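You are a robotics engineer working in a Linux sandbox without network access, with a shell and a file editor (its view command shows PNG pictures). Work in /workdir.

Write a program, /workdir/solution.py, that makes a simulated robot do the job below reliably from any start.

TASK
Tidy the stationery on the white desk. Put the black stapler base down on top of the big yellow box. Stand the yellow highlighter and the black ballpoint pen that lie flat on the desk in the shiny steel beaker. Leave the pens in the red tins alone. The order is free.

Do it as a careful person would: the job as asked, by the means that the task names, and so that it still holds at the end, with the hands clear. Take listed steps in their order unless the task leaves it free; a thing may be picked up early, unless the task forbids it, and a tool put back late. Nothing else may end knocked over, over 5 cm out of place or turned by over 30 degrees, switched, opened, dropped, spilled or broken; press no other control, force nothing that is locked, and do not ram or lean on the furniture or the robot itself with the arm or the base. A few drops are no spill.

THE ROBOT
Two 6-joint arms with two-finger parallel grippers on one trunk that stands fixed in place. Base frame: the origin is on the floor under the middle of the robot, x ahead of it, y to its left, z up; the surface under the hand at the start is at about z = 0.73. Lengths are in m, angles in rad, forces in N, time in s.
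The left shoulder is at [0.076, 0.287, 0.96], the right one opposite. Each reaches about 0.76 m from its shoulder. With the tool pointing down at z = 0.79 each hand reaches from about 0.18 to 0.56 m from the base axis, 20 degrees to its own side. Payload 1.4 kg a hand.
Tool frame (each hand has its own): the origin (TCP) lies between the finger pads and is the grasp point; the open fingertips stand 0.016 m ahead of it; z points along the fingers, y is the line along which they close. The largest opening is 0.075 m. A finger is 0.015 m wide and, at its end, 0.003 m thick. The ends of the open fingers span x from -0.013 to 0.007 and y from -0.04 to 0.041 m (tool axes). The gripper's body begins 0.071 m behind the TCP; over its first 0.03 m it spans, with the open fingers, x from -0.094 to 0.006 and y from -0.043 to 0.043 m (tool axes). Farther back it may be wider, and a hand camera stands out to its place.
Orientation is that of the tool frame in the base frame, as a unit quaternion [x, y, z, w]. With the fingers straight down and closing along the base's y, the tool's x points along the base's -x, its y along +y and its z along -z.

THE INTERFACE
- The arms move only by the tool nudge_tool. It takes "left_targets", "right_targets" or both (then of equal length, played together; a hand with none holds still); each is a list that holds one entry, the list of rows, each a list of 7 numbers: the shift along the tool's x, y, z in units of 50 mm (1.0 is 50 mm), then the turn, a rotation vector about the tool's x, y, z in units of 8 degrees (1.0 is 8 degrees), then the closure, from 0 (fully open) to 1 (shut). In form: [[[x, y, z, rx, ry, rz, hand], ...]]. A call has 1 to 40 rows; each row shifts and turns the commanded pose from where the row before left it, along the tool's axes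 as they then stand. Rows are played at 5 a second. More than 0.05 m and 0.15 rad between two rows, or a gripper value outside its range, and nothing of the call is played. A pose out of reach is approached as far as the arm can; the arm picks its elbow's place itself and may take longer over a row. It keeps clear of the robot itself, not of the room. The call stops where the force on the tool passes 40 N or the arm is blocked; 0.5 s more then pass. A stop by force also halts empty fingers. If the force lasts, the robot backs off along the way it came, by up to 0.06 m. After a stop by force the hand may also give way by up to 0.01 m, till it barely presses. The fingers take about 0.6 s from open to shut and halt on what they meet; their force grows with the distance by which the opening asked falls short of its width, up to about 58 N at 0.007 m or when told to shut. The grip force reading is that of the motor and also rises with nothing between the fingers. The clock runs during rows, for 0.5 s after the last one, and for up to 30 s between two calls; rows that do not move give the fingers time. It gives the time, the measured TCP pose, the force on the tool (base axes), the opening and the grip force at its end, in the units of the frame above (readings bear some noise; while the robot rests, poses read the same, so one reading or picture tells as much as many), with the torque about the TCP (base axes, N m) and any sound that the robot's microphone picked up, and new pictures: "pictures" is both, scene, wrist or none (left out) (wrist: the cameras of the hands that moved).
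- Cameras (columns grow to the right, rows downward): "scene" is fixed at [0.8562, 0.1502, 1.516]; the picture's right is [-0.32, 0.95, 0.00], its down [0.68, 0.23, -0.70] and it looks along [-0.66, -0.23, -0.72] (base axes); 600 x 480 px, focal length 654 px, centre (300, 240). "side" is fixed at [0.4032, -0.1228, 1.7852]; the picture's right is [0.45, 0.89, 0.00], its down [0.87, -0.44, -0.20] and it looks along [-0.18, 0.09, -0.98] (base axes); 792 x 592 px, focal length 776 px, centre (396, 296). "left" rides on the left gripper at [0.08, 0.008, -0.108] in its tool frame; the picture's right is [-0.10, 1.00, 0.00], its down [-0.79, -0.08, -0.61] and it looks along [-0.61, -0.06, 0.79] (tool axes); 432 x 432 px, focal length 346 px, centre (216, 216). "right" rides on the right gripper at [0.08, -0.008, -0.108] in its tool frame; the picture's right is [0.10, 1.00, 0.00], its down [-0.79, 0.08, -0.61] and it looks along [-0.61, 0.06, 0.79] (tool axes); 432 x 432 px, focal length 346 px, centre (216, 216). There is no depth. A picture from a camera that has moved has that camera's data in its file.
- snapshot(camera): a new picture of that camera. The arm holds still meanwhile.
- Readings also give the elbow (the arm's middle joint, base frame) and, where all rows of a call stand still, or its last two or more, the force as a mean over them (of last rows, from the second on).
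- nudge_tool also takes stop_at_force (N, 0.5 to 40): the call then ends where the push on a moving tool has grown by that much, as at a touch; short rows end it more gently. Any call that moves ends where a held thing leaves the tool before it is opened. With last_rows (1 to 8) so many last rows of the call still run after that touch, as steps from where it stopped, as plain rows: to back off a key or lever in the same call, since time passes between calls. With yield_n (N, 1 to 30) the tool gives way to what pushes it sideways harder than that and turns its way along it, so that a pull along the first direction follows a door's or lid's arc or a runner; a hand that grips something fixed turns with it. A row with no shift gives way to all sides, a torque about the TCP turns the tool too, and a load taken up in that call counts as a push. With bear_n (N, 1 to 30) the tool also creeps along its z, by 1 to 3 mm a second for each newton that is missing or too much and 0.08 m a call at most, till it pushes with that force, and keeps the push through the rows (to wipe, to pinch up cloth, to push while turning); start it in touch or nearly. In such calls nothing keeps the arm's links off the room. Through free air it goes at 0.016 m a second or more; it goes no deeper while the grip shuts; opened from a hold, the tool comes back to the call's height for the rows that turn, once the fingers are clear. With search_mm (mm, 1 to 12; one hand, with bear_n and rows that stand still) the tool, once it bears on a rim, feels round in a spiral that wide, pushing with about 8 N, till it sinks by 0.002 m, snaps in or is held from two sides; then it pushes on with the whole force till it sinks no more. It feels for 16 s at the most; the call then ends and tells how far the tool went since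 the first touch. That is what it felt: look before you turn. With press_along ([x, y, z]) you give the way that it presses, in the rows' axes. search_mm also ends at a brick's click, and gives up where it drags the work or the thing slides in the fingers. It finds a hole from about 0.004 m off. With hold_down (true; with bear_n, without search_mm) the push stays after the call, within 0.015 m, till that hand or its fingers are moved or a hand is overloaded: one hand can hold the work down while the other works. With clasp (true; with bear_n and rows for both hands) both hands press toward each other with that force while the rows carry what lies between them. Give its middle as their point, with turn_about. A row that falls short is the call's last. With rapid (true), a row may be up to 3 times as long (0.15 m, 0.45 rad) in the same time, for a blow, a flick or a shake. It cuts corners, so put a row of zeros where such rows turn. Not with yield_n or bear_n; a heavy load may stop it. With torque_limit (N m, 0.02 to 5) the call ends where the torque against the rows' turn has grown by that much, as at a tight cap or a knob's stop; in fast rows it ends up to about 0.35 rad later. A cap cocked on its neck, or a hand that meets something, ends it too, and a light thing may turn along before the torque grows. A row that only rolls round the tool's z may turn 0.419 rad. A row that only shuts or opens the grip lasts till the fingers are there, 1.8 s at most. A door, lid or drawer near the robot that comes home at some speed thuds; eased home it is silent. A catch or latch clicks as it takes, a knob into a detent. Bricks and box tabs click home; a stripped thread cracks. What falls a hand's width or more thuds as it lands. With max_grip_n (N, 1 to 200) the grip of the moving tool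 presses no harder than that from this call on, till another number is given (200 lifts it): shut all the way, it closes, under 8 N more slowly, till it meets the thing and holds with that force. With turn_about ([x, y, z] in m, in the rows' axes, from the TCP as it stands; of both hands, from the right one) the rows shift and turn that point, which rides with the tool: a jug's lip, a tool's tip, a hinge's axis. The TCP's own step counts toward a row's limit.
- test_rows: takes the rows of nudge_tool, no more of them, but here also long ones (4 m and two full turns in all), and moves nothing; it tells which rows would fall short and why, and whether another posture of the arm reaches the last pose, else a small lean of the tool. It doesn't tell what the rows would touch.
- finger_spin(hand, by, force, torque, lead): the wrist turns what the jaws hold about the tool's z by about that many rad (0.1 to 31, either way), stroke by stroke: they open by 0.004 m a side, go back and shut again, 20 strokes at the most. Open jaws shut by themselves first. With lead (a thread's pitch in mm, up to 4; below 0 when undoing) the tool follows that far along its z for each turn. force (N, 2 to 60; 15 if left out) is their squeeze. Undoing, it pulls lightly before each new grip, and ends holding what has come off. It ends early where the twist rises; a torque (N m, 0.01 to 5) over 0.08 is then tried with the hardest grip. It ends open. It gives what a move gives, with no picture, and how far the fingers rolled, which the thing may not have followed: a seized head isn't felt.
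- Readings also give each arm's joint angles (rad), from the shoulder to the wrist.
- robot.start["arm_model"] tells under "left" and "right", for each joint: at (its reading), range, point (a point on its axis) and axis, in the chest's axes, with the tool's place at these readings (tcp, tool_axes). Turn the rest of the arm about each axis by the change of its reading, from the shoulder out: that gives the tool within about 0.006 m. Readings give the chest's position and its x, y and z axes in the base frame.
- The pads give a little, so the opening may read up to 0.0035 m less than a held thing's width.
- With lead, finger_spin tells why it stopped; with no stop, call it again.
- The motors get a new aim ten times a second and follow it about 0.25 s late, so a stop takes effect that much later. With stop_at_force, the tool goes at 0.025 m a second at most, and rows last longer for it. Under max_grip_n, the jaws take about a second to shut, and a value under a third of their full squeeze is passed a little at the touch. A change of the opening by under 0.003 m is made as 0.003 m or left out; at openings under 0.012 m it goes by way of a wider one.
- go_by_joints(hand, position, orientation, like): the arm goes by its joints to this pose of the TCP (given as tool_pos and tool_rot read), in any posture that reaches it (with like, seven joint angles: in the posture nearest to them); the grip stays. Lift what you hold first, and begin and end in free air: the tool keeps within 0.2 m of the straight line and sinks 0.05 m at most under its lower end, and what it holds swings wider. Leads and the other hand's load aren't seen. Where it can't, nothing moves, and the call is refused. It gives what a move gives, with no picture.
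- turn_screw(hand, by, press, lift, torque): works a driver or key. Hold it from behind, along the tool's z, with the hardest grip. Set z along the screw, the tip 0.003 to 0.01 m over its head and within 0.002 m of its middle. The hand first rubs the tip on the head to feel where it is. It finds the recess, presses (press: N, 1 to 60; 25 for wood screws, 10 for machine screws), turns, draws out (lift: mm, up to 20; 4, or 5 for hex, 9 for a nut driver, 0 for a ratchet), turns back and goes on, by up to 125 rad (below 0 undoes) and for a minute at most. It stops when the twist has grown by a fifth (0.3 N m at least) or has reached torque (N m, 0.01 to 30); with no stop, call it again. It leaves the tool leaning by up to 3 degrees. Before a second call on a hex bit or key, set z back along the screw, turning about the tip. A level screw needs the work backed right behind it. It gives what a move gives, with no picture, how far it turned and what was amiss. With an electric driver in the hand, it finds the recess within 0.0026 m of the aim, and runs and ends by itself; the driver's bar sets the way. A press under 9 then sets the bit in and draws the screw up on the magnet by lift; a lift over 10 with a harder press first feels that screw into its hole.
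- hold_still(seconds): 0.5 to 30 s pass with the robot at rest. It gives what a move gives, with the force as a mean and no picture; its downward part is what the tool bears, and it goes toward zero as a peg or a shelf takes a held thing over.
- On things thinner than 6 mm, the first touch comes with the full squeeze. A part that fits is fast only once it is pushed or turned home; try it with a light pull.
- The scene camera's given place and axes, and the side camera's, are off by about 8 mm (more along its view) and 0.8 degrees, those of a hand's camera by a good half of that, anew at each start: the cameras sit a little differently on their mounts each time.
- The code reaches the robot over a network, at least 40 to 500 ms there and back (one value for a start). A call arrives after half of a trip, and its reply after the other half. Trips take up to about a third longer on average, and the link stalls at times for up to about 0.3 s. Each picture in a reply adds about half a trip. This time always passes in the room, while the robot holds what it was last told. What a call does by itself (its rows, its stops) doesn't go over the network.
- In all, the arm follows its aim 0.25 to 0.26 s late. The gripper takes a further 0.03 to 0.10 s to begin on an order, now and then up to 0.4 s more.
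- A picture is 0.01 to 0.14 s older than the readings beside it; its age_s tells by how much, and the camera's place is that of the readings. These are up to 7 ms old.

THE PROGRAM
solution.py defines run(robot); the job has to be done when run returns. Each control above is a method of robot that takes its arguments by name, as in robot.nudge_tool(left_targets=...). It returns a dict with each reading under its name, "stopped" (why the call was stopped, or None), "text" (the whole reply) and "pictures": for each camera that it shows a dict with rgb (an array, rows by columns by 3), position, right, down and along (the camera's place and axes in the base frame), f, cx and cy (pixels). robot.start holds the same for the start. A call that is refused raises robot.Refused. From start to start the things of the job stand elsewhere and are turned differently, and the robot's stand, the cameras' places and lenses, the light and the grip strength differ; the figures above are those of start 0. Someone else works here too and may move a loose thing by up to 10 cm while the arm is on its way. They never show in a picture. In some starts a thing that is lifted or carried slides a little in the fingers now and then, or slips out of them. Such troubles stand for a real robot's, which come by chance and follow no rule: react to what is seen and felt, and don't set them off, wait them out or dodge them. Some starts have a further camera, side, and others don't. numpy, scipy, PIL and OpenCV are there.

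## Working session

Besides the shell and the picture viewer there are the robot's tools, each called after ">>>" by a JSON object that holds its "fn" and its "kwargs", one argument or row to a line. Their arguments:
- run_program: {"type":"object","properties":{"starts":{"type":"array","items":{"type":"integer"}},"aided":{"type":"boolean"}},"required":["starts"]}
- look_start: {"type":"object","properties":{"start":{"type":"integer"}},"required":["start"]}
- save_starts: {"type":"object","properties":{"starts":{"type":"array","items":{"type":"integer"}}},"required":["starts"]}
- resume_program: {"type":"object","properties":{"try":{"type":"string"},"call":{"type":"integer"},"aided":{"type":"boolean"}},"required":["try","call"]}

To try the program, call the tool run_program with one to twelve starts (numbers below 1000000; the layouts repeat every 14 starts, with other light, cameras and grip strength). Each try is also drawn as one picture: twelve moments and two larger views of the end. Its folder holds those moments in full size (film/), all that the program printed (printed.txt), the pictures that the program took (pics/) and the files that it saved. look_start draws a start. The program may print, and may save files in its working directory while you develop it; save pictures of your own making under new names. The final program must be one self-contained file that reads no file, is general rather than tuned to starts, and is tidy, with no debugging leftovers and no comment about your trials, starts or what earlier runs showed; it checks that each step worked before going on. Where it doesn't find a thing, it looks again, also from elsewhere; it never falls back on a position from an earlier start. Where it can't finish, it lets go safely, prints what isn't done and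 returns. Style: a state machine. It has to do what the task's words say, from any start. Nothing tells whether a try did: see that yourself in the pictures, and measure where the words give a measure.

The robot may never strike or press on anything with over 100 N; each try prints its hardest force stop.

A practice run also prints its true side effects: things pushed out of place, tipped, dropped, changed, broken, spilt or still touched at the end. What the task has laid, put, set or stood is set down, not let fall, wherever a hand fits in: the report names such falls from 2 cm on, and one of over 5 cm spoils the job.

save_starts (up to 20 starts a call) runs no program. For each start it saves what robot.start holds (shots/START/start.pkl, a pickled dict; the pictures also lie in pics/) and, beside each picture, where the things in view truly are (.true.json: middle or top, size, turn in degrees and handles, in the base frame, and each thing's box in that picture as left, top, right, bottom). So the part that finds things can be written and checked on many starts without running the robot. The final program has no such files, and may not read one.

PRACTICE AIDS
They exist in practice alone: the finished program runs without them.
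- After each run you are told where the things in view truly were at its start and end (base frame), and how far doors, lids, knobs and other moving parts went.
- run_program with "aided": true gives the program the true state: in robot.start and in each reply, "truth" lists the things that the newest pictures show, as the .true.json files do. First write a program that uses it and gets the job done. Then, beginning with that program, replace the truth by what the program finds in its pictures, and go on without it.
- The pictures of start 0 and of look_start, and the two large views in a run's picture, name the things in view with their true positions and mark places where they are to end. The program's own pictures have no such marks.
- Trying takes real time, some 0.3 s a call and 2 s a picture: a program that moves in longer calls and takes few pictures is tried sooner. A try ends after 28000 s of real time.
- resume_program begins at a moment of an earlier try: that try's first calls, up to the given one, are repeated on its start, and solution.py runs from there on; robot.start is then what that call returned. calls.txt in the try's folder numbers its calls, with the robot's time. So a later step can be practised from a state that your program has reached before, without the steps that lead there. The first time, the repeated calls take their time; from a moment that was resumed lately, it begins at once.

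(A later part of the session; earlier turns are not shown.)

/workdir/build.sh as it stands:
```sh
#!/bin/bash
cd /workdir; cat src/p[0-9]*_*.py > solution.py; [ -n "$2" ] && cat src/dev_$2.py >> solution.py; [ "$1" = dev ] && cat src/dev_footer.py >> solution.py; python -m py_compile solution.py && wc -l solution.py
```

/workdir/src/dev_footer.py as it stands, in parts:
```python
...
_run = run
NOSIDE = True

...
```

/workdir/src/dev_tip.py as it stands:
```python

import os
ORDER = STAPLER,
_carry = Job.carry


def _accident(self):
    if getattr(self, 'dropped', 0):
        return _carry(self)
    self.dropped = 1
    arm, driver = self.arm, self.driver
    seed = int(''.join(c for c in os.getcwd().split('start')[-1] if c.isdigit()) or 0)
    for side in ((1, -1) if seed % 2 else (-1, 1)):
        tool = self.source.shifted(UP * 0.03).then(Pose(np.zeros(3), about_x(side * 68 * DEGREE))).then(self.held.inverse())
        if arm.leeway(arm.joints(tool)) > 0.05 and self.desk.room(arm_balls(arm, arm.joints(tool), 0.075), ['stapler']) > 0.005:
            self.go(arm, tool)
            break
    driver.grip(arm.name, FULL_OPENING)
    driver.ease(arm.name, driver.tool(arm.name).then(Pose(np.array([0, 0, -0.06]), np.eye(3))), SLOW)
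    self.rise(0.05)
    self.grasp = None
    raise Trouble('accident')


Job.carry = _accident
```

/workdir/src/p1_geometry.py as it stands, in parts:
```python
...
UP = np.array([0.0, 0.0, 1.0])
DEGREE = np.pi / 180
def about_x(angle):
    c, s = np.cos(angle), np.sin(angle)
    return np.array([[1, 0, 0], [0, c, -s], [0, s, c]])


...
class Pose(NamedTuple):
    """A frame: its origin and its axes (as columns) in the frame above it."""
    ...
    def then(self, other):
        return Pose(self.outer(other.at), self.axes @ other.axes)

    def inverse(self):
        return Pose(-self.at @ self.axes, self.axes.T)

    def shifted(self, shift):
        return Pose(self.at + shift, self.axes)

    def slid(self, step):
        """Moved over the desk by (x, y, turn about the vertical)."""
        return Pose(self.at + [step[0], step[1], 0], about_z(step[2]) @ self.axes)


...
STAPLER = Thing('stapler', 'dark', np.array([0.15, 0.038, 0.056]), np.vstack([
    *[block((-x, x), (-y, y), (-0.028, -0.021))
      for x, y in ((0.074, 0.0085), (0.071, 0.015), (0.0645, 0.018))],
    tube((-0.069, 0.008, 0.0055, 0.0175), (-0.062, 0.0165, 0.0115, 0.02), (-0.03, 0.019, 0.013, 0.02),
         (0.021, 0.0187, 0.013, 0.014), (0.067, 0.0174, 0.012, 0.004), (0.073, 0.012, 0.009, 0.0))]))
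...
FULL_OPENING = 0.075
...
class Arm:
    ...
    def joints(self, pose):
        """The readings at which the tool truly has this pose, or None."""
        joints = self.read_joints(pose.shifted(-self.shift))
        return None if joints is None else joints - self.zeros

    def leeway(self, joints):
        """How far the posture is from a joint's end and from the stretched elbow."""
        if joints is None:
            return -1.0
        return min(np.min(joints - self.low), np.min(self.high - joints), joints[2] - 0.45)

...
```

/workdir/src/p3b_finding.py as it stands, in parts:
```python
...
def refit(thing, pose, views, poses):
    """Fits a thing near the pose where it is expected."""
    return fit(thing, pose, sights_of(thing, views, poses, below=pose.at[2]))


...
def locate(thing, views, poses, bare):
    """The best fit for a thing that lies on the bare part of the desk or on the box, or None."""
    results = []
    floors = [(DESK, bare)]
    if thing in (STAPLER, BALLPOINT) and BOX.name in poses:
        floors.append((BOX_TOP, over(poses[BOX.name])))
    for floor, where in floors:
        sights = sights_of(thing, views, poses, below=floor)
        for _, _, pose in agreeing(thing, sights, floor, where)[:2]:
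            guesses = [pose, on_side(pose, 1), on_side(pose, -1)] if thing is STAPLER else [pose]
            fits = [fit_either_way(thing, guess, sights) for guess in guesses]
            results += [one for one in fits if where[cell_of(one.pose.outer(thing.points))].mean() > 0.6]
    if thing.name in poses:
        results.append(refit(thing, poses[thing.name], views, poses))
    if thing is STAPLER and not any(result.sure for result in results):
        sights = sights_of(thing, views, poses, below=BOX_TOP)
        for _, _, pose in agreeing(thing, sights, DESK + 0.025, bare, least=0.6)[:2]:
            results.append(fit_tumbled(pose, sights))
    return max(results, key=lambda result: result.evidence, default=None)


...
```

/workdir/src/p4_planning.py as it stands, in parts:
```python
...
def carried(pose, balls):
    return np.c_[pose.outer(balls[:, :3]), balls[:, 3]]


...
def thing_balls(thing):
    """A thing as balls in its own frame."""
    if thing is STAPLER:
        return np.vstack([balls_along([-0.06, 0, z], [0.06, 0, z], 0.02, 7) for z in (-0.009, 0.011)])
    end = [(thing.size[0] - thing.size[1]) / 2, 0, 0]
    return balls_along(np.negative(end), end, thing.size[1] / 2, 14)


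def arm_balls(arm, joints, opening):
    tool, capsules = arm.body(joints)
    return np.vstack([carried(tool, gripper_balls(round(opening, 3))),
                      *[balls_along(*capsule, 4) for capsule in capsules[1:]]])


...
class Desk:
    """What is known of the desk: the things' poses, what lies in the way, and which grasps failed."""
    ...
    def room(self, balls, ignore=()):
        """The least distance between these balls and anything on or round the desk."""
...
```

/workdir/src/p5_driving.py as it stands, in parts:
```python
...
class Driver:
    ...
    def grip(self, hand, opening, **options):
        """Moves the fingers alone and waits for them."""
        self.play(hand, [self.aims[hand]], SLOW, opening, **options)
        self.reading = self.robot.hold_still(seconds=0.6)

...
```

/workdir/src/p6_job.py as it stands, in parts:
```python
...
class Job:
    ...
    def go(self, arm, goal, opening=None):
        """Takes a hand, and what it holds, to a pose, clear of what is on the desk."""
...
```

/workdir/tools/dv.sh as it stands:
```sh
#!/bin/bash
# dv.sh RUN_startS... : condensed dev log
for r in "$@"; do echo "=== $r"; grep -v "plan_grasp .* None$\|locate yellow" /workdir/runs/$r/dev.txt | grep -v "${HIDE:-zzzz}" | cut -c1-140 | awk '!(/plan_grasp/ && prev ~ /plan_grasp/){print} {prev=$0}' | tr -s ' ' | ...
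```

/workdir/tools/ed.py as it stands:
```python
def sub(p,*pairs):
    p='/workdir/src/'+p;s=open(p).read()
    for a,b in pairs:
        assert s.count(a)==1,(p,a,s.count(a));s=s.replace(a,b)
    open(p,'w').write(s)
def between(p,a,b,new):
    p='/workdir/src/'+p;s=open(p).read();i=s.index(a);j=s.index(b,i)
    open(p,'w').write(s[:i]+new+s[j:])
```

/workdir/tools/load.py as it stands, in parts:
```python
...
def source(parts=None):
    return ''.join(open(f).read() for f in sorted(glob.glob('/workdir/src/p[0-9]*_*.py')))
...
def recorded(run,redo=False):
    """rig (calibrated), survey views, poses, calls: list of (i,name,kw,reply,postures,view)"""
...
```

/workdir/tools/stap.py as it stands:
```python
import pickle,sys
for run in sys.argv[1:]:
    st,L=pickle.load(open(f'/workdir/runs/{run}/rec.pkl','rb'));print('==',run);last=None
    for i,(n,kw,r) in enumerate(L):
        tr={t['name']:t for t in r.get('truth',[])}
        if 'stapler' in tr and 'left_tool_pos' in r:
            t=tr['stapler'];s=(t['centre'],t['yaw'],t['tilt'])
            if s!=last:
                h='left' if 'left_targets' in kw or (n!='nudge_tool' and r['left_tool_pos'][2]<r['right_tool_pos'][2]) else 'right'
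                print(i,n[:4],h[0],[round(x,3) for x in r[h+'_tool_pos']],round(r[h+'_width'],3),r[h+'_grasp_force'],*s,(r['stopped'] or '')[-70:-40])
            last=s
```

>>> {"fn": "run_program", "kwargs": {
  "starts": [28,29,30,31,32,33,34],
  "aided": true
}}

```text
start 28: the program ran to its end; ended at 243 s after 124 calls; force stops 0; side effects: none; picture: runs/016_start28/film.png
truly, at the start (base frame, m): stapler middle [0.267, 0.055, 0.746], turned 68.0 degrees; photo paper box middle [0.361, 0.226, 0.755], turned -1.0 degrees; highlighter middle [0.36, -0.322, 0.739], turned -72.0 degrees; steel beaker middle [0.433, -0.055, 0.785], turned -66.0 degrees; ballpoint pen middle [0.434, 0.087, 0.735], turned 71.0 degrees; stapler arm middle [0.268, 0.056, 0.771], turned to -0.0 degrees (shut 0.0, open 9.0); keyboard left key middle [0.541, -0.088, 0.743], slid to -0.0 (shut 0.0, open 0.003); keyboard right key middle [0.542, -0.126, 0.743], slid to -0.0 (shut 0.0, open 0.003); keyboard fn key middle [0.535, 0.099, 0.743], slid to -0.0 (shut 0.0, open 0.003); keyboard ctrl key middle [0.534, 0.128, 0.743], slid to -0.0 (shut 0.0, open 0.003); keyboard alt key middle [0.536, 0.07, 0.743], slid to -0.0 (shut 0.0, open 0.003); keyboard space key middle [0.538, -0.006, 0.743], slid to -0.0 (shut 0.0, open 0.003); keyboard up key middle [0.562, -0.087, 0.743], slid to -0.0 (shut 0.0, open 0.003); keyboard dot key middle [0.561, -0.054, 0.743], slid to -0.0 (shut 0.0, open 0.003); keyboard down key middle [0.563, -0.126, 0.743], slid to -0.0 (shut 0.0, open 0.003); keyboard shift key middle [0.555, 0.119, 0.743], slid to -0.0 (shut 0.0, open 0.003)
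truly, at the end (base frame, m): stapler middle [0.367, 0.225, 0.796], turned 179.0 degrees; photo paper box middle [0.361, 0.226, 0.755], turned -1.0 degrees; highlighter middle [0.425, -0.057, 0.792], turned 153.0 degrees; steel beaker middle [0.433, -0.055, 0.785], turned -66.0 degrees; ballpoint pen middle [0.435, -0.072, 0.802], turned -116.0 degrees; document folder middle [0.4, -0.548, 0.747], turned -88.0 degrees; document folder middle [0.4, -0.548, 0.74], turned -90.0 degrees; document folder middle [0.4, -0.548, 0.733], turned -91.0 degrees; stapler arm middle [0.365, 0.225, 0.821], turned to -0.0 degrees (shut 0.0, open 9.0); sticky note pad middle [0.5, -0.55, 0.755], turned -65.0 degrees; headset middle [0.599, 0.548, 0.759], turned -82.0 degrees
truly, parts that move: stapler arm turns from 0 (shut) to 9 (open) degrees: -0 at the start, -0 to -0 on the way, -0 at the end; keyboard left key slides from 0 (shut) to 3 (open) mm: -0 at the start, -0 to -0 on the way, -0 at the end; keyboard right key slides from 0 (shut) to 3 (open) mm: -0 at the start, -0 to -0 on the way, -0 at the end; keyboard fn key slides from 0 (shut) to 3 (open) mm: -0 at the start, -0 to -0 on the way, -0 at the end; keyboard ctrl key slides from 0 (shut) to 3 (open) mm: -0 at the start, -0 to -0 on the way, -0 at the end; keyboard alt key slides from 0 (shut) to 3 (open) mm: -0 at the start, -0 to -0 on the way, -0 at the end; keyboard space key slides from 0 (shut) to 3 (open) mm: -0 at the start, -0 to -0 on the way, -0 at the end; keyboard up key slides from 0 (shut) to 3 (open) mm: -0 at the start, -0 to -0 on the way, -0 at the end

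start 29: the program ran to its end; ended at 189 s after 123 calls; force stops 0; side effects: none; picture: runs/016_start29/film.png
truly, at the start (base frame, m): stapler middle [0.329, 0.046, 0.746], turned -53.0 degrees; photo paper box middle [0.378, 0.226, 0.755], turned -121.0 degrees; highlighter middle [0.396, -0.266, 0.739], turned -36.0 degrees; steel beaker middle [0.488, -0.092, 0.785], turned -35.0 degrees; ballpoint pen middle [0.575, 0.305, 0.735], turned 3.0 degrees; computer mouse middle [0.59, -0.29, 0.749], turned -10.0 degrees; document folder middle [0.45, -0.548, 0.747], turned -88.0 degrees; document folder middle [0.45, -0.548, 0.74], turned -89.0 degrees; stapler arm middle [0.33, 0.045, 0.771], turned to -0.0 degrees (shut 0.0, open 9.0); document folder middle [0.45, -0.548, 0.733], turned -91.0 degrees; keyboard right key middle [0.592, -0.126, 0.743], slid to -0.0 (shut 0.0, open 0.003); keyboard down key middle [0.613, -0.125, 0.743], slid to -0.0 (shut 0.0, open 0.003); sticky note pad middle [0.55, -0.55, 0.755], turned -65.0 degrees; keyboard left key middle [0.591, -0.088, 0.743], slid to -0.0 (shut 0.0, open 0.003); keyboard up key middle [0.612, -0.087, 0.743], slid to -0.0 (shut 0.0, open 0.003); enter key middle [0.645, -0.124, 0.743], slid to -0.0 (shut 0.0, open 0.003)
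truly, at the end (base frame, m): stapler middle [0.38, 0.226, 0.796], turned 60.0 degrees; photo paper box middle [0.378, 0.226, 0.755], turned -121.0 degrees; highlighter middle [0.496, -0.097, 0.791], turned -79.0 degrees; steel beaker middle [0.488, -0.092, 0.785], turned -35.0 degrees; ballpoint pen middle [0.476, -0.103, 0.801], turned 72.0 degrees; document folder middle [0.45, -0.548, 0.747], turned -88.0 degrees; document folder middle [0.45, -0.548, 0.74], turned -89.0 degrees; stapler arm middle [0.381, 0.227, 0.821], turned to -0.0 degrees (shut 0.0, open 9.0); document folder middle [0.45, -0.548, 0.733], turned -91.0 degrees; sticky note pad middle [0.55, -0.55, 0.755], turned -65.0 degrees
truly, parts that move: stapler arm turns from 0 (shut) to 9 (open) degrees: -0 at the start, -0 to -0 on the way, -0 at the end; keyboard right key slides from 0 (shut) to 3 (open) mm: -0 at the start, -0 to -0 on the way, -0 at the end; keyboard down key slides from 0 (shut) to 3 (open) mm: -0 at the start, -0 to -0 on the way, -0 at the end; keyboard left key slides from 0 (shut) to 3 (open) mm: -0 at the start, -0 to -0 on the way, -0 at the end; keyboard up key slides from 0 (shut) to 3 (open) mm: -0 at the start, -0 to -0 on the way, -0 at the end; enter key slides from 0 (shut) to 3 (open) mm: -0 at the start, -0 to -0 on the way, -0 at the end; keyboard ctrl key slides from 0 (shut) to 3 (open) mm: -0 at the start, -0 to -0 on the way, -0 at the end; keyboard shift key slides from 0 (shut) to 3 (open) mm: -0 at the start, -0 to -0 on the way, -0 at the end

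start 30: the program ran to its end; ended at 206 s after 124 calls; force stops 0; side effects: none; picture: runs/016_start30/film.png
truly, at the start (base frame, m): stapler middle [0.522, 0.042, 0.746], turned -86.0 degrees; photo paper box middle [0.46, 0.27, 0.755], turned -32.0 degrees; highlighter middle [0.382, -0.228, 0.739], turned -58.0 degrees; steel beaker middle [0.508, -0.117, 0.785], turned 60.0 degrees; ballpoint pen middle [0.582, 0.141, 0.735], turned -95.0 degrees; stapler arm middle [0.522, 0.04, 0.771], turned to -0.0 degrees (shut 0.0, open 9.0)
truly, at the end (base frame, m): stapler middle [0.462, 0.27, 0.796], turned -32.0 degrees; photo paper box middle [0.46, 0.27, 0.755], turned -32.0 degrees; highlighter middle [0.497, -0.108, 0.791], turned -37.0 degrees; steel beaker middle [0.508, -0.117, 0.785], turned 61.0 degrees; ballpoint pen middle [0.519, -0.129, 0.802], turned 101.0 degrees; stapler arm middle [0.464, 0.269, 0.821], turned to -0.0 degrees (shut 0.0, open 9.0); document folder middle [0.5, -0.548, 0.747], turned -88.0 degrees; document folder middle [0.5, -0.548, 0.74], turned -90.0 degrees; document folder middle [0.5, -0.548, 0.733], turned -91.0 degrees
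truly, parts that move: stapler arm turns from 0 (shut) to 9 (open) degrees: -0 at the start, -0 to -0 on the way, -0 at the end; keyboard ctrl key slides from 0 (shut) to 3 (open) mm: -0 at the start, -0 to -0 on the way, -0 at the end; keyboard fn key slides from 0 (shut) to 3 (open) mm: -0 at the start, -0 to -0 on the way, -0 at the end; keyboard shift key slides from 0 (shut) to 3 (open) mm: -0 at the start, -0 to -0 on the way, -0 at the end; keyboard caps key slides from 0 (shut) to 3 (open) mm: -0 at the start, -0 to -0 on the way, -0 at the end; keyboard alt key slides from 0 (shut) to 3 (open) mm: -0 at the start, -0 to -0 on the way, -0 at the end; keyboard y key slides from 0 (shut) to 3 (open) mm: -0 at the start, -0 to -0 on the way, -0 at the end; keyboard tab key slides from 0 (shut) to 3 (open) mm: -0 at the start, -0 to -0 on the way, -0 at the end

start 31: the program ran to its end; ended at 301 s after 173 calls; force stops 0; side effects: none; picture: runs/016_start31/film.png
truly, at the start (base frame, m): stapler middle [0.381, 0.132, 0.746], turned 106.0 degrees; photo paper box middle [0.38, 0.31, 0.755], turned 158.0 degrees; highlighter middle [0.428, -0.22, 0.739], turned 44.0 degrees; steel beaker middle [0.496, -0.048, 0.785], turned -92.0 degrees; ballpoint pen middle [0.607, 0.25, 0.735], turned 115.0 degrees; computer mouse middle [0.59, -0.29, 0.749], turned -10.0 degrees; document folder middle [0.45, -0.548, 0.747], turned -88.0 degrees; document folder middle [0.45, -0.548, 0.74], turned -89.0 degrees; document folder middle [0.45, -0.548, 0.733], turned -91.0 degrees; stapler arm middle [0.381, 0.133, 0.771], turned to -0.0 degrees (shut 0.0, open 9.0); keyboard right key middle [0.592, -0.126, 0.743], slid to -0.0 (shut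 0.0, open 0.003); keyboard down key middle [0.613, -0.125, 0.743], slid to -0.0 (shut 0.0, open 0.003); sticky note pad middle [0.55, -0.55, 0.755], turned -65.0 degrees; keyboard left key middle [0.591, -0.088, 0.743], slid to -0.0 (shut 0.0, open 0.003); keyboard up key middle [0.612, -0.087, 0.743], slid to -0.0 (shut 0.0, open 0.003); enter key middle [0.645, -0.124, 0.743], slid to -0.0 (shut 0.0, open 0.003)
truly, at the end (base frame, m): stapler middle [0.384, 0.31, 0.796], turned 158.0 degrees; photo paper box middle [0.38, 0.31, 0.755], turned 158.0 degrees; highlighter middle [0.505, -0.041, 0.792], turned 87.0 degrees; steel beaker middle [0.496, -0.049, 0.785], turned -92.0 degrees; ballpoint pen middle [0.487, -0.039, 0.804], turned -166.0 degrees; stapler arm middle [0.382, 0.311, 0.821], turned to -0.0 degrees (shut 0.0, open 9.0); document folder middle [0.45, -0.548, 0.747], turned -88.0 degrees; document folder middle [0.45, -0.548, 0.74], turned -89.0 degrees; document folder middle [0.45, -0.548, 0.733], turned -91.0 degrees; sticky note pad middle [0.55, -0.55, 0.755], turned -65.0 degrees
truly, parts that move: stapler arm turns from 0 (shut) to 9 (open) degrees: -0 at the start, -0 to 3 on the way, -0 at the end; keyboard right key slides from 0 (shut) to 3 (open) mm: -0 at the start, -0 to -0 on the way, -0 at the end; keyboard down key slides from 0 (shut) to 3 (open) mm: -0 at the start, -0 to -0 on the way, -0 at the end; keyboard left key slides from 0 (shut) to 3 (open) mm: -0 at the start, -0 to -0 on the way, -0 at the end; keyboard up key slides from 0 (shut) to 3 (open) mm: -0 at the start, -0 to -0 on the way, -0 at the end; enter key slides from 0 (shut) to 3 (open) mm: -0 at the start, -0 to -0 on the way, -0 at the end; keyboard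 ctrl key slides from 0 (shut) to 3 (open) mm: -0 at the start, -0 to -0 on the way, -0 at the end; keyboard shift key slides from 0 (shut) to 3 (open) mm: -0 at the start, -0 to -0 on the way, -0 at the end

start 32: the program ran to its end; ended at 193 s after 124 calls; force stops 0; side effects: none; picture: runs/016_start32/film.png
truly, at the start (base frame, m): stapler middle [0.321, 0.123, 0.746], turned 141.0 degrees; photo paper box middle [0.303, 0.31, 0.755], turned 107.0 degrees; highlighter middle [0.298, -0.256, 0.739], turned 166.0 degrees; steel beaker middle [0.414, -0.131, 0.785], turned -177.0 degrees; ballpoint pen middle [0.558, 0.281, 0.735], turned -19.0 degrees; computer mouse middle [0.54, -0.24, 0.749], turned -10.0 degrees; document folder middle [0.4, -0.498, 0.747], turned -88.0 degrees; document folder middle [0.4, -0.498, 0.74], turned -89.0 degrees; document folder middle [0.4, -0.498, 0.733], turned -91.0 degrees; sticky note pad middle [0.5, -0.5, 0.755], turned -65.0 degrees; stapler arm middle [0.32, 0.124, 0.771], turned to -0.0 degrees (shut 0.0, open 9.0); lid middle [0.68, -0.335, 0.833], turned -90.0 degrees; keyboard right key middle [0.542, -0.076, 0.743], slid to -0.0 (shut 0.0, open 0.003); glue bottle middle [0.68, -0.335, 0.784], turned -90.0 degrees; keyboard down key middle [0.563, -0.075, 0.743], slid to -0.0 (shut 0.0, open 0.003); pencil middle [0.699, -0.378, 0.819], turned 94.0 degrees
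truly, at the end (base frame, m): stapler middle [0.305, 0.31, 0.796], turned 107.0 degrees; photo paper box middle [0.303, 0.311, 0.755], turned 107.0 degrees; highlighter middle [0.413, -0.122, 0.791], turned -104.0 degrees; steel beaker middle [0.414, -0.131, 0.785], turned -177.0 degrees; ballpoint pen middle [0.426, -0.132, 0.804], turned -21.0 degrees; stapler arm middle [0.304, 0.311, 0.821], turned to -0.0 degrees (shut 0.0, open 9.0); document folder middle [0.4, -0.498, 0.747], turned -88.0 degrees; document folder middle [0.4, -0.498, 0.74], turned -89.0 degrees; document folder middle [0.4, -0.498, 0.733], turned -91.0 degrees; sticky note pad middle [0.5, -0.5, 0.755], turned -65.0 degrees
truly, parts that move: stapler arm turns from 0 (shut) to 9 (open) degrees: -0 at the start, -0 to 0.1 on the way, -0 at the end; keyboard right key slides from 0 (shut) to 3 (open) mm: -0 at the start, -0 to -0 on the way, -0 at the end; keyboard down key slides from 0 (shut) to 3 (open) mm: -0 at the start, -0 to -0 on the way, -0 at the end; keyboard left key slides from 0 (shut) to 3 (open) mm: -0 at the start, -0 to -0 on the way, -0 at the end; keyboard ctrl key slides from 0 (shut) to 3 (open) mm: -0 at the start, -0 to -0 on the way, -0 at the end; keyboard shift key slides from 0 (shut) to 3 (open) mm: -0 at the start, -0 to -0 on the way, -0 at the end; keyboard fn key slides from 0 (shut) to 3 (open) mm: -0 at the start, -0 to -0 on the way, -0 at the end; keyboard caps key slides from 0 (shut) to 3 (open) mm: -0 at the start, -0 to -0 on the way, -0 at the end

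start 33: the program ran to its end; ended at 188 s after 123 calls; force stops 0; side effects: none; picture: runs/016_start33/film.png
truly, at the start (base frame, m): stapler middle [0.313, 0.046, 0.746], turned 34.0 degrees; photo paper box middle [0.311, 0.275, 0.755], turned 173.0 degrees; highlighter middle [0.408, -0.151, 0.739], turned 60.0 degrees; steel beaker middle [0.452, -0.035, 0.785], turned 108.0 degrees; ballpoint pen middle [0.475, 0.228, 0.735], turned -107.0 degrees; computer mouse middle [0.54, -0.24, 0.749], turned -10.0 degrees; document folder middle [0.4, -0.498, 0.747], turned -88.0 degrees; document folder middle [0.4, -0.498, 0.74], turned -89.0 degrees; document folder middle [0.4, -0.498, 0.733], turned -91.0 degrees; sticky note pad middle [0.5, -0.5, 0.755], turned -65.0 degrees; keyboard right key middle [0.542, -0.076, 0.743], slid to -0.0 (shut 0.0, open 0.003); glue bottle middle [0.68, -0.335, 0.784], turned -90.0 degrees; keyboard down key middle [0.563, -0.075, 0.743], slid to -0.0 (shut 0.0, open 0.003); stapler arm middle [0.314, 0.047, 0.771], turned to -0.0 degrees (shut 0.0, open 9.0); keyboard left key middle [0.541, -0.038, 0.743], slid to -0.0 (shut 0.0, open 0.003); enter key middle [0.595, -0.074, 0.743], slid to -0.0 (shut 0.0, open 0.003)
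truly, at the end (base frame, m): stapler middle [0.312, 0.276, 0.796], turned -7.0 degrees; photo paper box middle [0.311, 0.275, 0.755], turned 173.0 degrees; highlighter middle [0.454, -0.052, 0.792], turned 145.0 degrees; steel beaker middle [0.452, -0.035, 0.785], turned 108.0 degrees; ballpoint pen middle [0.441, -0.049, 0.802], turned -89.0 degrees; stapler arm middle [0.313, 0.276, 0.821], turned to -0.0 degrees (shut 0.0, open 9.0); document folder middle [0.4, -0.498, 0.747], turned -88.0 degrees; document folder middle [0.4, -0.498, 0.74], turned -89.0 degrees; document folder middle [0.4, -0.498, 0.733], turned -91.0 degrees; sticky note pad middle [0.5, -0.5, 0.755], turned -65.0 degrees
truly, parts that move: keyboard right key slides from 0 (shut) to 3 (open) mm: -0 at the start, -0 to -0 on the way, -0 at the end; keyboard down key slides from 0 (shut) to 3 (open) mm: -0 at the start, -0 to -0 on the way, -0 at the end; stapler arm turns from 0 (shut) to 9 (open) degrees: -0 at the start, -0 to 0.1 on the way, -0 at the end; keyboard left key slides from 0 (shut) to 3 (open) mm: -0 at the start, -0 to -0 on the way, -0 at the end; enter key slides from 0 (shut) to 3 (open) mm: -0 at the start, -0 to -0 on the way, -0 at the end; keyboard ctrl key slides from 0 (shut) to 3 (open) mm: -0 at the start, -0 to -0 on the way, -0 at the end; keyboard shift key slides from 0 (shut) to 3 (open) mm: -0 at the start, -0 to -0 on the way, -0 at the end; keyboard fn key slides from 0 (shut) to 3 (open) mm: -0 at the start, -0 to -0 on the way, -0 at the end

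start 34: the program ran to its end; ended at 208 s after 124 calls; force stops 0; side effects: none; picture: runs/016_start34/film.png
truly, at the start (base frame, m): stapler middle [0.291, -0.051, 0.746], turned 77.0 degrees; photo paper box middle [0.321, 0.302, 0.755], turned 75.0 degrees; highlighter middle [0.318, -0.304, 0.739], turned -172.0 degrees; steel beaker middle [0.448, -0.052, 0.785], turned 31.0 degrees; ballpoint pen middle [0.571, 0.235, 0.735], turned 137.0 degrees; stapler arm middle [0.291, -0.05, 0.771], turned to -0.0 degrees (shut 0.0, open 9.0); keyboard ctrl key middle [0.534, 0.128, 0.743], slid to -0.0 (shut 0.0, open 0.003); keyboard fn key middle [0.535, 0.099, 0.743], slid to -0.0 (shut 0.0, open 0.003); keyboard alt key middle [0.536, 0.07, 0.743], slid to -0.0 (shut 0.0, open 0.003); keyboard shift key middle [0.555, 0.119, 0.743], slid to -0.0 (shut 0.0, open 0.003); keyboard y key middle [0.556, 0.085, 0.743], slid to -0.0 (shut 0.0, open 0.003); keyboard x key middle [0.557, 0.066, 0.743], slid to -0.0 (shut 0.0, open 0.003); keyboard left key middle [0.541, -0.088, 0.743], slid to -0.0 (shut 0.0, open 0.003); keyboard caps key middle [0.576, 0.125, 0.743], slid to -0.0 (shut 0.0, open 0.003); keyboard right key middle [0.542, -0.126, 0.743], slid to -0.0 (shut 0.0, open 0.003); keyboard c key middle [0.557, 0.047, 0.743], slid to -0.0 (shut 0.0, open 0.003)
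truly, at the end (base frame, m): stapler middle [0.32, 0.302, 0.796], turned 75.0 degrees; photo paper box middle [0.321, 0.302, 0.755], turned 75.0 degrees; highlighter middle [0.45, -0.037, 0.792], turned -98.0 degrees; steel beaker middle [0.448, -0.052, 0.785], turned 31.0 degrees; ballpoint pen middle [0.44, -0.065, 0.804], turned -79.0 degrees; stapler arm middle [0.321, 0.303, 0.821], turned to -0.0 degrees (shut 0.0, open 9.0); document folder middle [0.4, -0.548, 0.747], turned -88.0 degrees; document folder middle [0.4, -0.548, 0.74], turned -90.0 degrees; document folder middle [0.4, -0.548, 0.733], turned -91.0 degrees; sticky note pad middle [0.5, -0.55, 0.755], turned -65.0 degrees; thick envelope middle [0.35, 0.765, 0.744], turned -93.0 degrees; notebook middle [0.34, 0.788, 0.736], turned -90.0 degrees; headset middle [0.599, 0.548, 0.759], turned -82.0 degrees
truly, parts that move: stapler arm turns from 0 (shut) to 9 (open) degrees: -0 at the start, -0 to -0 on the way, -0 at the end; keyboard ctrl key slides from 0 (shut) to 3 (open) mm: -0 at the start, -0 to -0 on the way, -0 at the end; keyboard fn key slides from 0 (shut) to 3 (open) mm: -0 at the start, -0 to -0 on the way, -0 at the end; keyboard alt key slides from 0 (shut) to 3 (open) mm: -0 at the start, -0 to -0 on the way, -0 at the end; keyboard shift key slides from 0 (shut) to 3 (open) mm: -0 at the start, -0 to -0 on the way, -0 at the end; keyboard y key slides from 0 (shut) to 3 (open) mm: -0 at the start, -0 to -0 on the way, -0 at the end; keyboard x key slides from 0 (shut) to 3 (open) mm: -0 at the start, -0 to -0 on the way, -0 at the end; keyboard left key slides from 0 (shut) to 3 (open) mm: -0 at the start, -0 to -0 on the way, -0 at the end
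```

```bash
cd /workdir && sed -i 's/^NOSIDE = True/NOSIDE = False/' src/dev_footer.py; cat > tools/states.sh <<'E'
#!/bin/bash
for d in /workdir/runs/$1_start*; do echo "${d##*start}: $(grep -v '^ ' $d/dev.txt | sed 's/ [0-9]*$//' | tr '\n' ' ' | sed 's/survey inspect choose //; s/approach descend take carry lower release inspect choose/OK/g; s/approach descend aim_anew/moved/g; s/approach descend take/adt/g')"; done
E
chmod +x tools/states.sh; tools/states.sh 016; grep -c side runs/016_start31/calls.txt;  python tools/stap.py 016_start31 | cut -c1-110; HIDE="beaker\|highl\|ballp" tools/dv.sh 016_start31 | tail -32 | cut -c1-250
```

```text
28: OK OK OK finish 
29: OK OK OK finish 
30: OK OK OK finish 
31: OK OK search inspect choose approach descend Trouble: the hand does not get down to the stapler. recover inspect choose OK finish 
32: OK OK OK finish 
33: OK OK OK finish 
34: OK OK OK finish 
0
== 016_start31
0 nudg l [0.209, 0.487, 0.991] 0.075 0.1 [0.381, 0.132, 0.746] 106.0 0 
137 nudg l [0.384, 0.136, 0.819] 0.075 0.0 [0.33, 0.154, 0.746] 116.0 0 
140 nudg l [0.384, 0.136, 0.798] 0.075 0.1 [0.316, 0.159, 0.746] 118.0 0 
156 nudg l [0.315, 0.165, 0.765] 0.034 50.5 [0.317, 0.159, 0.746] 118.0 0 
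158 nudg l [0.31, 0.169, 0.795] 0.034 51.1 [0.311, 0.162, 0.775] 118.0 1 
159 nudg l [0.378, 0.309, 0.843] 0.034 51.0 [0.382, 0.306, 0.826] 157.0 3 
162 nudg l [0.378, 0.312, 0.829] 0.034 51.0 [0.381, 0.31, 0.81] 158.0 4 
163 nudg l [0.381, 0.312, 0.819] 0.034 50.9 [0.384, 0.31, 0.8] 158.0 4 
166 nudg l [0.381, 0.312, 0.819] 0.075 0.1 [0.384, 0.31, 0.796] 158.0 0 
take 44
carry 47| fit_held [0.032 0. 0.013] -> [0.026 0. 0.012] turn 0.02
lower 50| sink [-0. -3. -3.] -3| sink [-1. 1. 2.] 2| sink [2. 1. 3.] 3| sink [ 0. 1. -1.] -1| sink [-1. 1. -1.] -1| sink [ 0. 0. -1.] -1
release 58
inspect 64| stapler [0.38 0.135 0.758] up 1.00 1.75 0.93
choose 65
approach 65
descend 66| sink [1. 1. 2.] 2| sink [ 2. -1. 1.] 1| sink [-1. -2. -2.] -2
take 75
carry 78| fit_held [ 0.044 -0. 0.024] -> [0.039 0. 0.026] turn 0.01
lower 82| sink [1. 1. 1.] -5| sink [-3. 0. 1.] -4| sink [ 0. -2. 13.] 9| sink [-0. -1. 1.] 1| sink [-1. -1. 0.] 0| sink [ 1. -1. 1.] 1
release 90
inspect 96| stapler [0.38 0.134 0.758] up 1.00 1.00 0.93
choose 97
search 97
inspect 133| stapler [0.379 0.134 0.758] up 1.00 5.74 0.90
choose 134
approach 134
descend 135| stapler [0.38 0.133 0.758] up 1.00 1.56 0.91| sink [ 3. -2. 3.] 3| stapler [0.308 0.174 0.799] up 0.90 0.85 0.62| sink [ 3. -2. 15.] 15
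Trouble: the hand does not get down to the stapler.
recover 141
inspect 144| stapler [0.315 0.162 0.758] up 1.00 1.00 0.73
choose 146
approach 146
descend 147| stapler [0.315 0.161 0.758] up 1.00 1.56 0.85| sink [ 1. -0. -0.] -0| stapler [0.315 0.161 0.758] up 1.00 1.51 0.87| sink [-0. -1. -1.] -1| sink [ 0. -0. -0.] -0| stapler [0.315 0.161 0.758] up 1.00 1.18 0.82
take 156
carry 159| fit_held [-0.003 0. 0.003] -> [-0.004 0. 0. ] turn 0.11
lower 162| sink [ 1. 0. -1.] -3| sink [4. 0. 9.] 6
release 166
inspect 172| stapler [0.381 0.315 0.808] up 1.00 2.00 0.74
choose 173
finish 173|
```

```bash
cd /workdir && python - <<'E'
exec(open('tools/ed.py').read())
sub('p3b_finding.py',
('''    """The best fit for a thing that lies on the bare part of the desk or on the box, or None."""
    results = []
''','''    """A sure fit for a thing on the bare part of the desk or on the box; else that at its known place."""
    known = refit(thing, poses[thing.name], views, poses) if thing.name in poses else None
    results = [known] if known else []
'''),
('''    if thing.name in poses:
        results.append(refit(thing, poses[thing.name], views, poses))
''',''),
('''    return max(results, key=lambda result: result.evidence, default=None)
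''','''    best = max(results, key=lambda result: result.evidence, default=None)
    return best if best and best.sure else known
'''))
between('dev_tip.py','    for side in (','    driver.grip(arm.name, FULL','''    for yaw, side, up in product((0, 30, -30, 60, -60, 90, -90, 120, -120), (1, -1) if seed % 2 else (-1, 1), (0.02, 0.035)):
        pose = self.source.slid([0, 0, yaw * DEGREE]).shifted(UP * up).then(Pose(np.zeros(3), about_x(side * 66 * DEGREE)))
        tool = pose.then(self.held.inverse())
        if arm.leeway(arm.joints(tool)) > 0.05 and self.desk.room(np.vstack([carried(pose, thing_balls(STAPLER)), arm_balls(arm, arm.joints(tool), 0.05)]), ['stapler']) > 0.012:
            self.go(arm, tool)
            print('TIPPED', yaw, side)
            break
''')
sub('dev_tip.py',('driver.grip(arm.name, FULL_OPENING)','driver.grip(arm.name, 0.055)'))
E
grep -n "locate(" src/p*.py; ./build.sh dev tip; python - <<'E'
exec(open('/workdir/tools/vant.py').read().split("if __name__")[0])
st,rig,P,C,view,k=recorded('016_start31')
desk=Desk(P,[view(c) for c in C[:k+1] if c.cam])
V=[view(c) for c in C[138:140] if c.cam];r=locate(STAPLER,V,P,desk.bare);print(len(V),r.pose.at,r.quality,r.refuted)
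E
```

```text
src/p3b_finding.py:51:def locate(thing, views, poses, bare):
src/p6_job.py:101:        result = locate(thing, views, self.desk.poses, self.desk.bare)
src/p6_job.py:111:                result = locate(thing, views, poses, desk.bare)
1662 solution.py
2 [0.375 0.142 0.758] 0.20609318996415768 True
```

>>> {"fn": "run_program", "kwargs": {
  "starts": [9,3,6,12],
  "aided": true
}}

```text
start 9: the program ran to its end; ended at 400 s after 227 calls; force stops 0; side effects: none; picture: runs/017_start9/film.png
truly, at the start (base frame, m): stapler middle [0.433, 0.023, 0.746], turned -94.0 degrees; photo paper box middle [0.351, 0.195, 0.755], turned 176.0 degrees; highlighter middle [0.407, -0.29, 0.739], turned 44.0 degrees; steel beaker middle [0.427, -0.158, 0.785], turned -28.0 degrees; ballpoint pen middle [0.562, 0.228, 0.735], turned 20.0 degrees; stapler arm middle [0.433, 0.022, 0.771], turned to -0.0 degrees (shut 0.0, open 9.0); keyboard ctrl key middle [0.584, 0.128, 0.743], slid to -0.0 (shut 0.0, open 0.003); keyboard fn key middle [0.585, 0.099, 0.743], slid to -0.0 (shut 0.0, open 0.003); keyboard alt key middle [0.586, 0.07, 0.743], slid to -0.0 (shut 0.0, open 0.003); keyboard shift key middle [0.605, 0.119, 0.743], slid to -0.0 (shut 0.0, open 0.003); keyboard y key middle [0.606, 0.085, 0.743], slid to -0.0 (shut 0.0, open 0.003)
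truly, at the end (base frame, m): stapler middle [0.348, 0.195, 0.796], turned -3.0 degrees; photo paper box middle [0.351, 0.196, 0.755], turned 176.0 degrees; highlighter middle [0.407, -0.29, 0.739], turned 44.0 degrees; steel beaker middle [0.427, -0.158, 0.785], turned -28.0 degrees; ballpoint pen middle [0.562, 0.228, 0.735], turned 20.0 degrees; document folder middle [0.45, -0.548, 0.747], turned -88.0 degrees; document folder middle [0.45, -0.548, 0.74], turned -90.0 degrees; document folder middle [0.45, -0.548, 0.733], turned -91.0 degrees; stapler arm middle [0.35, 0.194, 0.821], turned to -0.0 degrees (shut 0.0, open 9.0); thick envelope middle [0.4, 0.765, 0.744], turned -93.0 degrees; sticky note pad middle [0.55, -0.55, 0.755], turned -65.0 degrees; notebook middle [0.39, 0.788, 0.736], turned -90.0 degrees
truly, parts that move: stapler arm turns from 0 (shut) to 9 (open) degrees: -0 at the start, -0 to 9 on the way, -0 at the end; keyboard ctrl key slides from 0 (shut) to 3 (open) mm: -0 at the start, -0 to -0 on the way, -0 at the end; keyboard fn key slides from 0 (shut) to 3 (open) mm: -0 at the start, -0 to -0 on the way, -0 at the end; keyboard alt key slides from 0 (shut) to 3 (open) mm: -0 at the start, -0 to -0 on the way, -0 at the end; keyboard shift key slides from 0 (shut) to 3 (open) mm: -0 at the start, -0 to -0 on the way, -0 at the end; keyboard y key slides from 0 (shut) to 3 (open) mm: -0 at the start, -0 to -0 on the way, -0 at the end; keyboard caps key slides from 0 (shut) to 3 (open) mm: -0 at the start, -0 to -0 on the way, -0 at the end; keyboard tab key slides from 0 (shut) to 3 (open) mm: -0 at the start, -0 to -0 on the way, -0 at the end

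start 3: the program ran to its end; ended at 230 s after 127 calls; force stops 0; side effects: none; picture: runs/017_start3/film.png
truly, at the start (base frame, m): stapler middle [0.381, 0.132, 0.746], turned 106.0 degrees; photo paper box middle [0.38, 0.31, 0.755], turned 158.0 degrees; highlighter middle [0.428, -0.22, 0.739], turned 44.0 degrees; steel beaker middle [0.496, -0.048, 0.785], turned -92.0 degrees; ballpoint pen middle [0.607, 0.25, 0.735], turned 115.0 degrees; computer mouse middle [0.59, -0.29, 0.749], turned -10.0 degrees; stapler arm middle [0.381, 0.133, 0.771], turned to -0.0 degrees (shut 0.0, open 9.0); document folder middle [0.45, -0.548, 0.747], turned -88.0 degrees; document folder middle [0.45, -0.548, 0.74], turned -89.0 degrees; document folder middle [0.45, -0.548, 0.733], turned -91.0 degrees; keyboard right key middle [0.592, -0.126, 0.743], slid to -0.0 (shut 0.0, open 0.003); keyboard down key middle [0.613, -0.125, 0.743], slid to -0.0 (shut 0.0, open 0.003); keyboard left key middle [0.591, -0.088, 0.743], slid to -0.0 (shut 0.0, open 0.003); sticky note pad middle [0.55, -0.55, 0.755], turned -65.0 degrees; keyboard up key middle [0.612, -0.087, 0.743], slid to -0.0 (shut 0.0, open 0.003); enter key middle [0.645, -0.124, 0.743], slid to -0.0 (shut 0.0, open 0.003)
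truly, at the end (base frame, m): stapler middle [0.383, 0.31, 0.796], turned -22.0 degrees; photo paper box middle [0.38, 0.31, 0.755], turned 158.0 degrees; highlighter middle [0.428, -0.22, 0.739], turned 44.0 degrees; steel beaker middle [0.496, -0.048, 0.785], turned -92.0 degrees; ballpoint pen middle [0.607, 0.25, 0.735], turned 115.0 degrees; stapler arm middle [0.384, 0.309, 0.821], turned to -0.0 degrees (shut 0.0, open 9.0); document folder middle [0.45, -0.548, 0.747], turned -88.0 degrees; document folder middle [0.45, -0.548, 0.74], turned -89.0 degrees; document folder middle [0.45, -0.548, 0.733], turned -91.0 degrees; thick envelope middle [0.4, 0.765, 0.744], turned -93.0 degrees; sticky note pad middle [0.55, -0.55, 0.755], turned -65.0 degrees; notebook middle [0.39, 0.788, 0.736], turned -90.0 degrees
truly, parts that move: stapler arm turns from 0 (shut) to 9 (open) degrees: -0 at the start, -0 to 0.1 on the way, -0 at the end; keyboard right key slides from 0 (shut) to 3 (open) mm: -0 at the start, -0 to -0 on the way, -0 at the end; keyboard down key slides from 0 (shut) to 3 (open) mm: -0 at the start, -0 to -0 on the way, -0 at the end; keyboard left key slides from 0 (shut) to 3 (open) mm: -0 at the start, -0 to -0 on the way, -0 at the end; keyboard up key slides from 0 (shut) to 3 (open) mm: -0 at the start, -0 to -0 on the way, -0 at the end; enter key slides from 0 (shut) to 3 (open) mm: -0 at the start, -0 to -0 on the way, -0 at the end; keyboard ctrl key slides from 0 (shut) to 3 (open) mm: -0 at the start, -0 to -0 on the way, -0 at the end; keyboard shift key slides from 0 (shut) to 3 (open) mm: -0 at the start, -0 to -0 on the way, -0 at the end

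start 6: the program ran to its end; ended at 114 s after 65 calls; force stops 0; side effects: desk stapler tipped; picture: runs/017_start6/film.png
truly, at the start (base frame, m): stapler middle [0.291, -0.051, 0.746], turned 77.0 degrees; photo paper box middle [0.321, 0.302, 0.755], turned 75.0 degrees; highlighter middle [0.318, -0.304, 0.739], turned -172.0 degrees; steel beaker middle [0.448, -0.052, 0.785], turned 31.0 degrees; ballpoint pen middle [0.571, 0.235, 0.735], turned 137.0 degrees; stapler arm middle [0.291, -0.05, 0.771], turned to -0.0 degrees (shut 0.0, open 9.0); keyboard ctrl key middle [0.534, 0.128, 0.743], slid to -0.0 (shut 0.0, open 0.003); keyboard fn key middle [0.535, 0.099, 0.743], slid to -0.0 (shut 0.0, open 0.003); keyboard alt key middle [0.536, 0.07, 0.743], slid to -0.0 (shut 0.0, open 0.003); keyboard left key middle [0.541, -0.088, 0.743], slid to -0.0 (shut 0.0, open 0.003); keyboard right key middle [0.542, -0.126, 0.743], slid to -0.0 (shut 0.0, open 0.003); keyboard space key middle [0.538, -0.006, 0.743], slid to -0.0 (shut 0.0, open 0.003); keyboard shift key middle [0.555, 0.119, 0.743], slid to -0.0 (shut 0.0, open 0.003); keyboard y key middle [0.556, 0.085, 0.743], slid to -0.0 (shut 0.0, open 0.003); keyboard x key middle [0.557, 0.066, 0.743], slid to -0.0 (shut 0.0, open 0.003); keyboard c key middle [0.557, 0.047, 0.743], slid to -0.0 (shut 0.0, open 0.003)
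truly, at the end (base frame, m): stapler middle [0.299, -0.042, 0.749], turned 166.0 degrees; photo paper box middle [0.321, 0.302, 0.755], turned 75.0 degrees; highlighter middle [0.318, -0.304, 0.739], turned -172.0 degrees; steel beaker middle [0.448, -0.052, 0.785], turned 31.0 degrees; ballpoint pen middle [0.571, 0.235, 0.735], turned 137.0 degrees; document folder middle [0.4, -0.548, 0.747], turned -88.0 degrees; document folder middle [0.4, -0.548, 0.74], turned -90.0 degrees; document folder middle [0.4, -0.548, 0.733], turned -91.0 degrees; sticky note pad middle [0.5, -0.55, 0.755], turned -65.0 degrees; notebook middle [0.34, 0.788, 0.736], turned -90.0 degrees; headset middle [0.599, 0.548, 0.759], turned -82.0 degrees
truly, parts that move: stapler arm turns from 0 (shut) to 9 (open) degrees: -0 at the start, -0 to -0 on the way, -0 at the end; keyboard ctrl key slides from 0 (shut) to 3 (open) mm: -0 at the start, -0 to -0 on the way, -0 at the end; keyboard fn key slides from 0 (shut) to 3 (open) mm: -0 at the start, -0 to -0 on the way, -0 at the end; keyboard alt key slides from 0 (shut) to 3 (open) mm: -0 at the start, -0 to -0 on the way, -0 at the end; keyboard left key slides from 0 (shut) to 3 (open) mm: -0 at the start, -0 to -0 on the way, -0 at the end; keyboard right key slides from 0 (shut) to 3 (open) mm: -0 at the start, -0 to -0 on the way, -0 at the end; keyboard space key slides from 0 (shut) to 3 (open) mm: -0 at the start, -0 to -0 on the way, -0 at the end; keyboard shift key slides from 0 (shut) to 3 (open) mm: -0 at the start, -0 to -0 on the way, -0 at the end

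start 12: the program ran to its end; ended at 215 s after 155 calls; force stops 0; side effects: steel cup tipped; steel cup was pushed out of place; picture: runs/017_start12/film.png
truly, at the start (base frame, m): stapler middle [0.305, -0.008, 0.746], turned -2.0 degrees; photo paper box middle [0.351, 0.248, 0.755], turned 31.0 degrees; highlighter middle [0.422, -0.176, 0.739], turned -2.0 degrees; steel beaker middle [0.453, -0.032, 0.785], turned 178.0 degrees; ballpoint pen middle [0.523, 0.243, 0.735], turned -94.0 degrees; computer mouse middle [0.54, -0.29, 0.749], turned -10.0 degrees; keyboard right key middle [0.542, -0.126, 0.743], slid to -0.0 (shut 0.0, open 0.003); keyboard down key middle [0.563, -0.125, 0.743], slid to -0.0 (shut 0.0, open 0.003); document folder middle [0.4, -0.548, 0.747], turned -88.0 degrees; document folder middle [0.4, -0.548, 0.74], turned -89.0 degrees; document folder middle [0.4, -0.548, 0.733], turned -91.0 degrees; keyboard left key middle [0.541, -0.088, 0.743], slid to -0.0 (shut 0.0, open 0.003); enter key middle [0.595, -0.124, 0.743], slid to -0.0 (shut 0.0, open 0.003); keyboard up key middle [0.562, -0.087, 0.743], slid to -0.0 (shut 0.0, open 0.003); keyboard del key middle [0.583, -0.086, 0.743], slid to -0.0 (shut 0.0, open 0.003); glue bottle middle [0.68, -0.385, 0.784], turned -90.0 degrees
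truly, at the end (base frame, m): stapler middle [0.357, 0.253, 0.796], turned 30.0 degrees; photo paper box middle [0.353, 0.253, 0.755], turned 30.0 degrees; highlighter middle [0.417, -0.195, 0.739], turned -18.0 degrees; steel beaker middle [0.493, -0.114, 0.763], turned 163.0 degrees; ballpoint pen middle [0.523, 0.243, 0.735], turned -94.0 degrees; document folder middle [0.4, -0.548, 0.747], turned -88.0 degrees; stapler arm middle [0.358, 0.254, 0.821], turned to -0.0 degrees (shut 0.0, open 9.0); document folder middle [0.4, -0.548, 0.74], turned -89.0 degrees; document folder middle [0.4, -0.548, 0.733], turned -91.0 degrees; sticky note pad middle [0.5, -0.55, 0.755], turned -65.0 degrees; headset middle [0.599, 0.548, 0.759], turned -82.0 degrees
truly, parts that move: keyboard right key slides from 0 (shut) to 3 (open) mm: -0 at the start, -0 to -0 on the way, -0 at the end; keyboard down key slides from 0 (shut) to 3 (open) mm: -0 at the start, -0 to -0 on the way, -0 at the end; keyboard left key slides from 0 (shut) to 3 (open) mm: -0 at the start, -0 to -0 on the way, -0 at the end; enter key slides from 0 (shut) to 3 (open) mm: -0 at the start, -0 to -0 on the way, -0 at the end; keyboard up key slides from 0 (shut) to 3 (open) mm: -0 at the start, -0 to -0 on the way, -0 at the end; keyboard del key slides from 0 (shut) to 3 (open) mm: -0 at the start, -0 to -0 on the way, -0 at the end; keyboard ctrl key slides from 0 (shut) to 3 (open) mm: -0 at the start, -0 to -0 on the way, -0 at the end; keyboard shift key slides from 0 (shut) to 3 (open) mm: -0 at the start, -0 to -0 on the way, -0 at the end
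```

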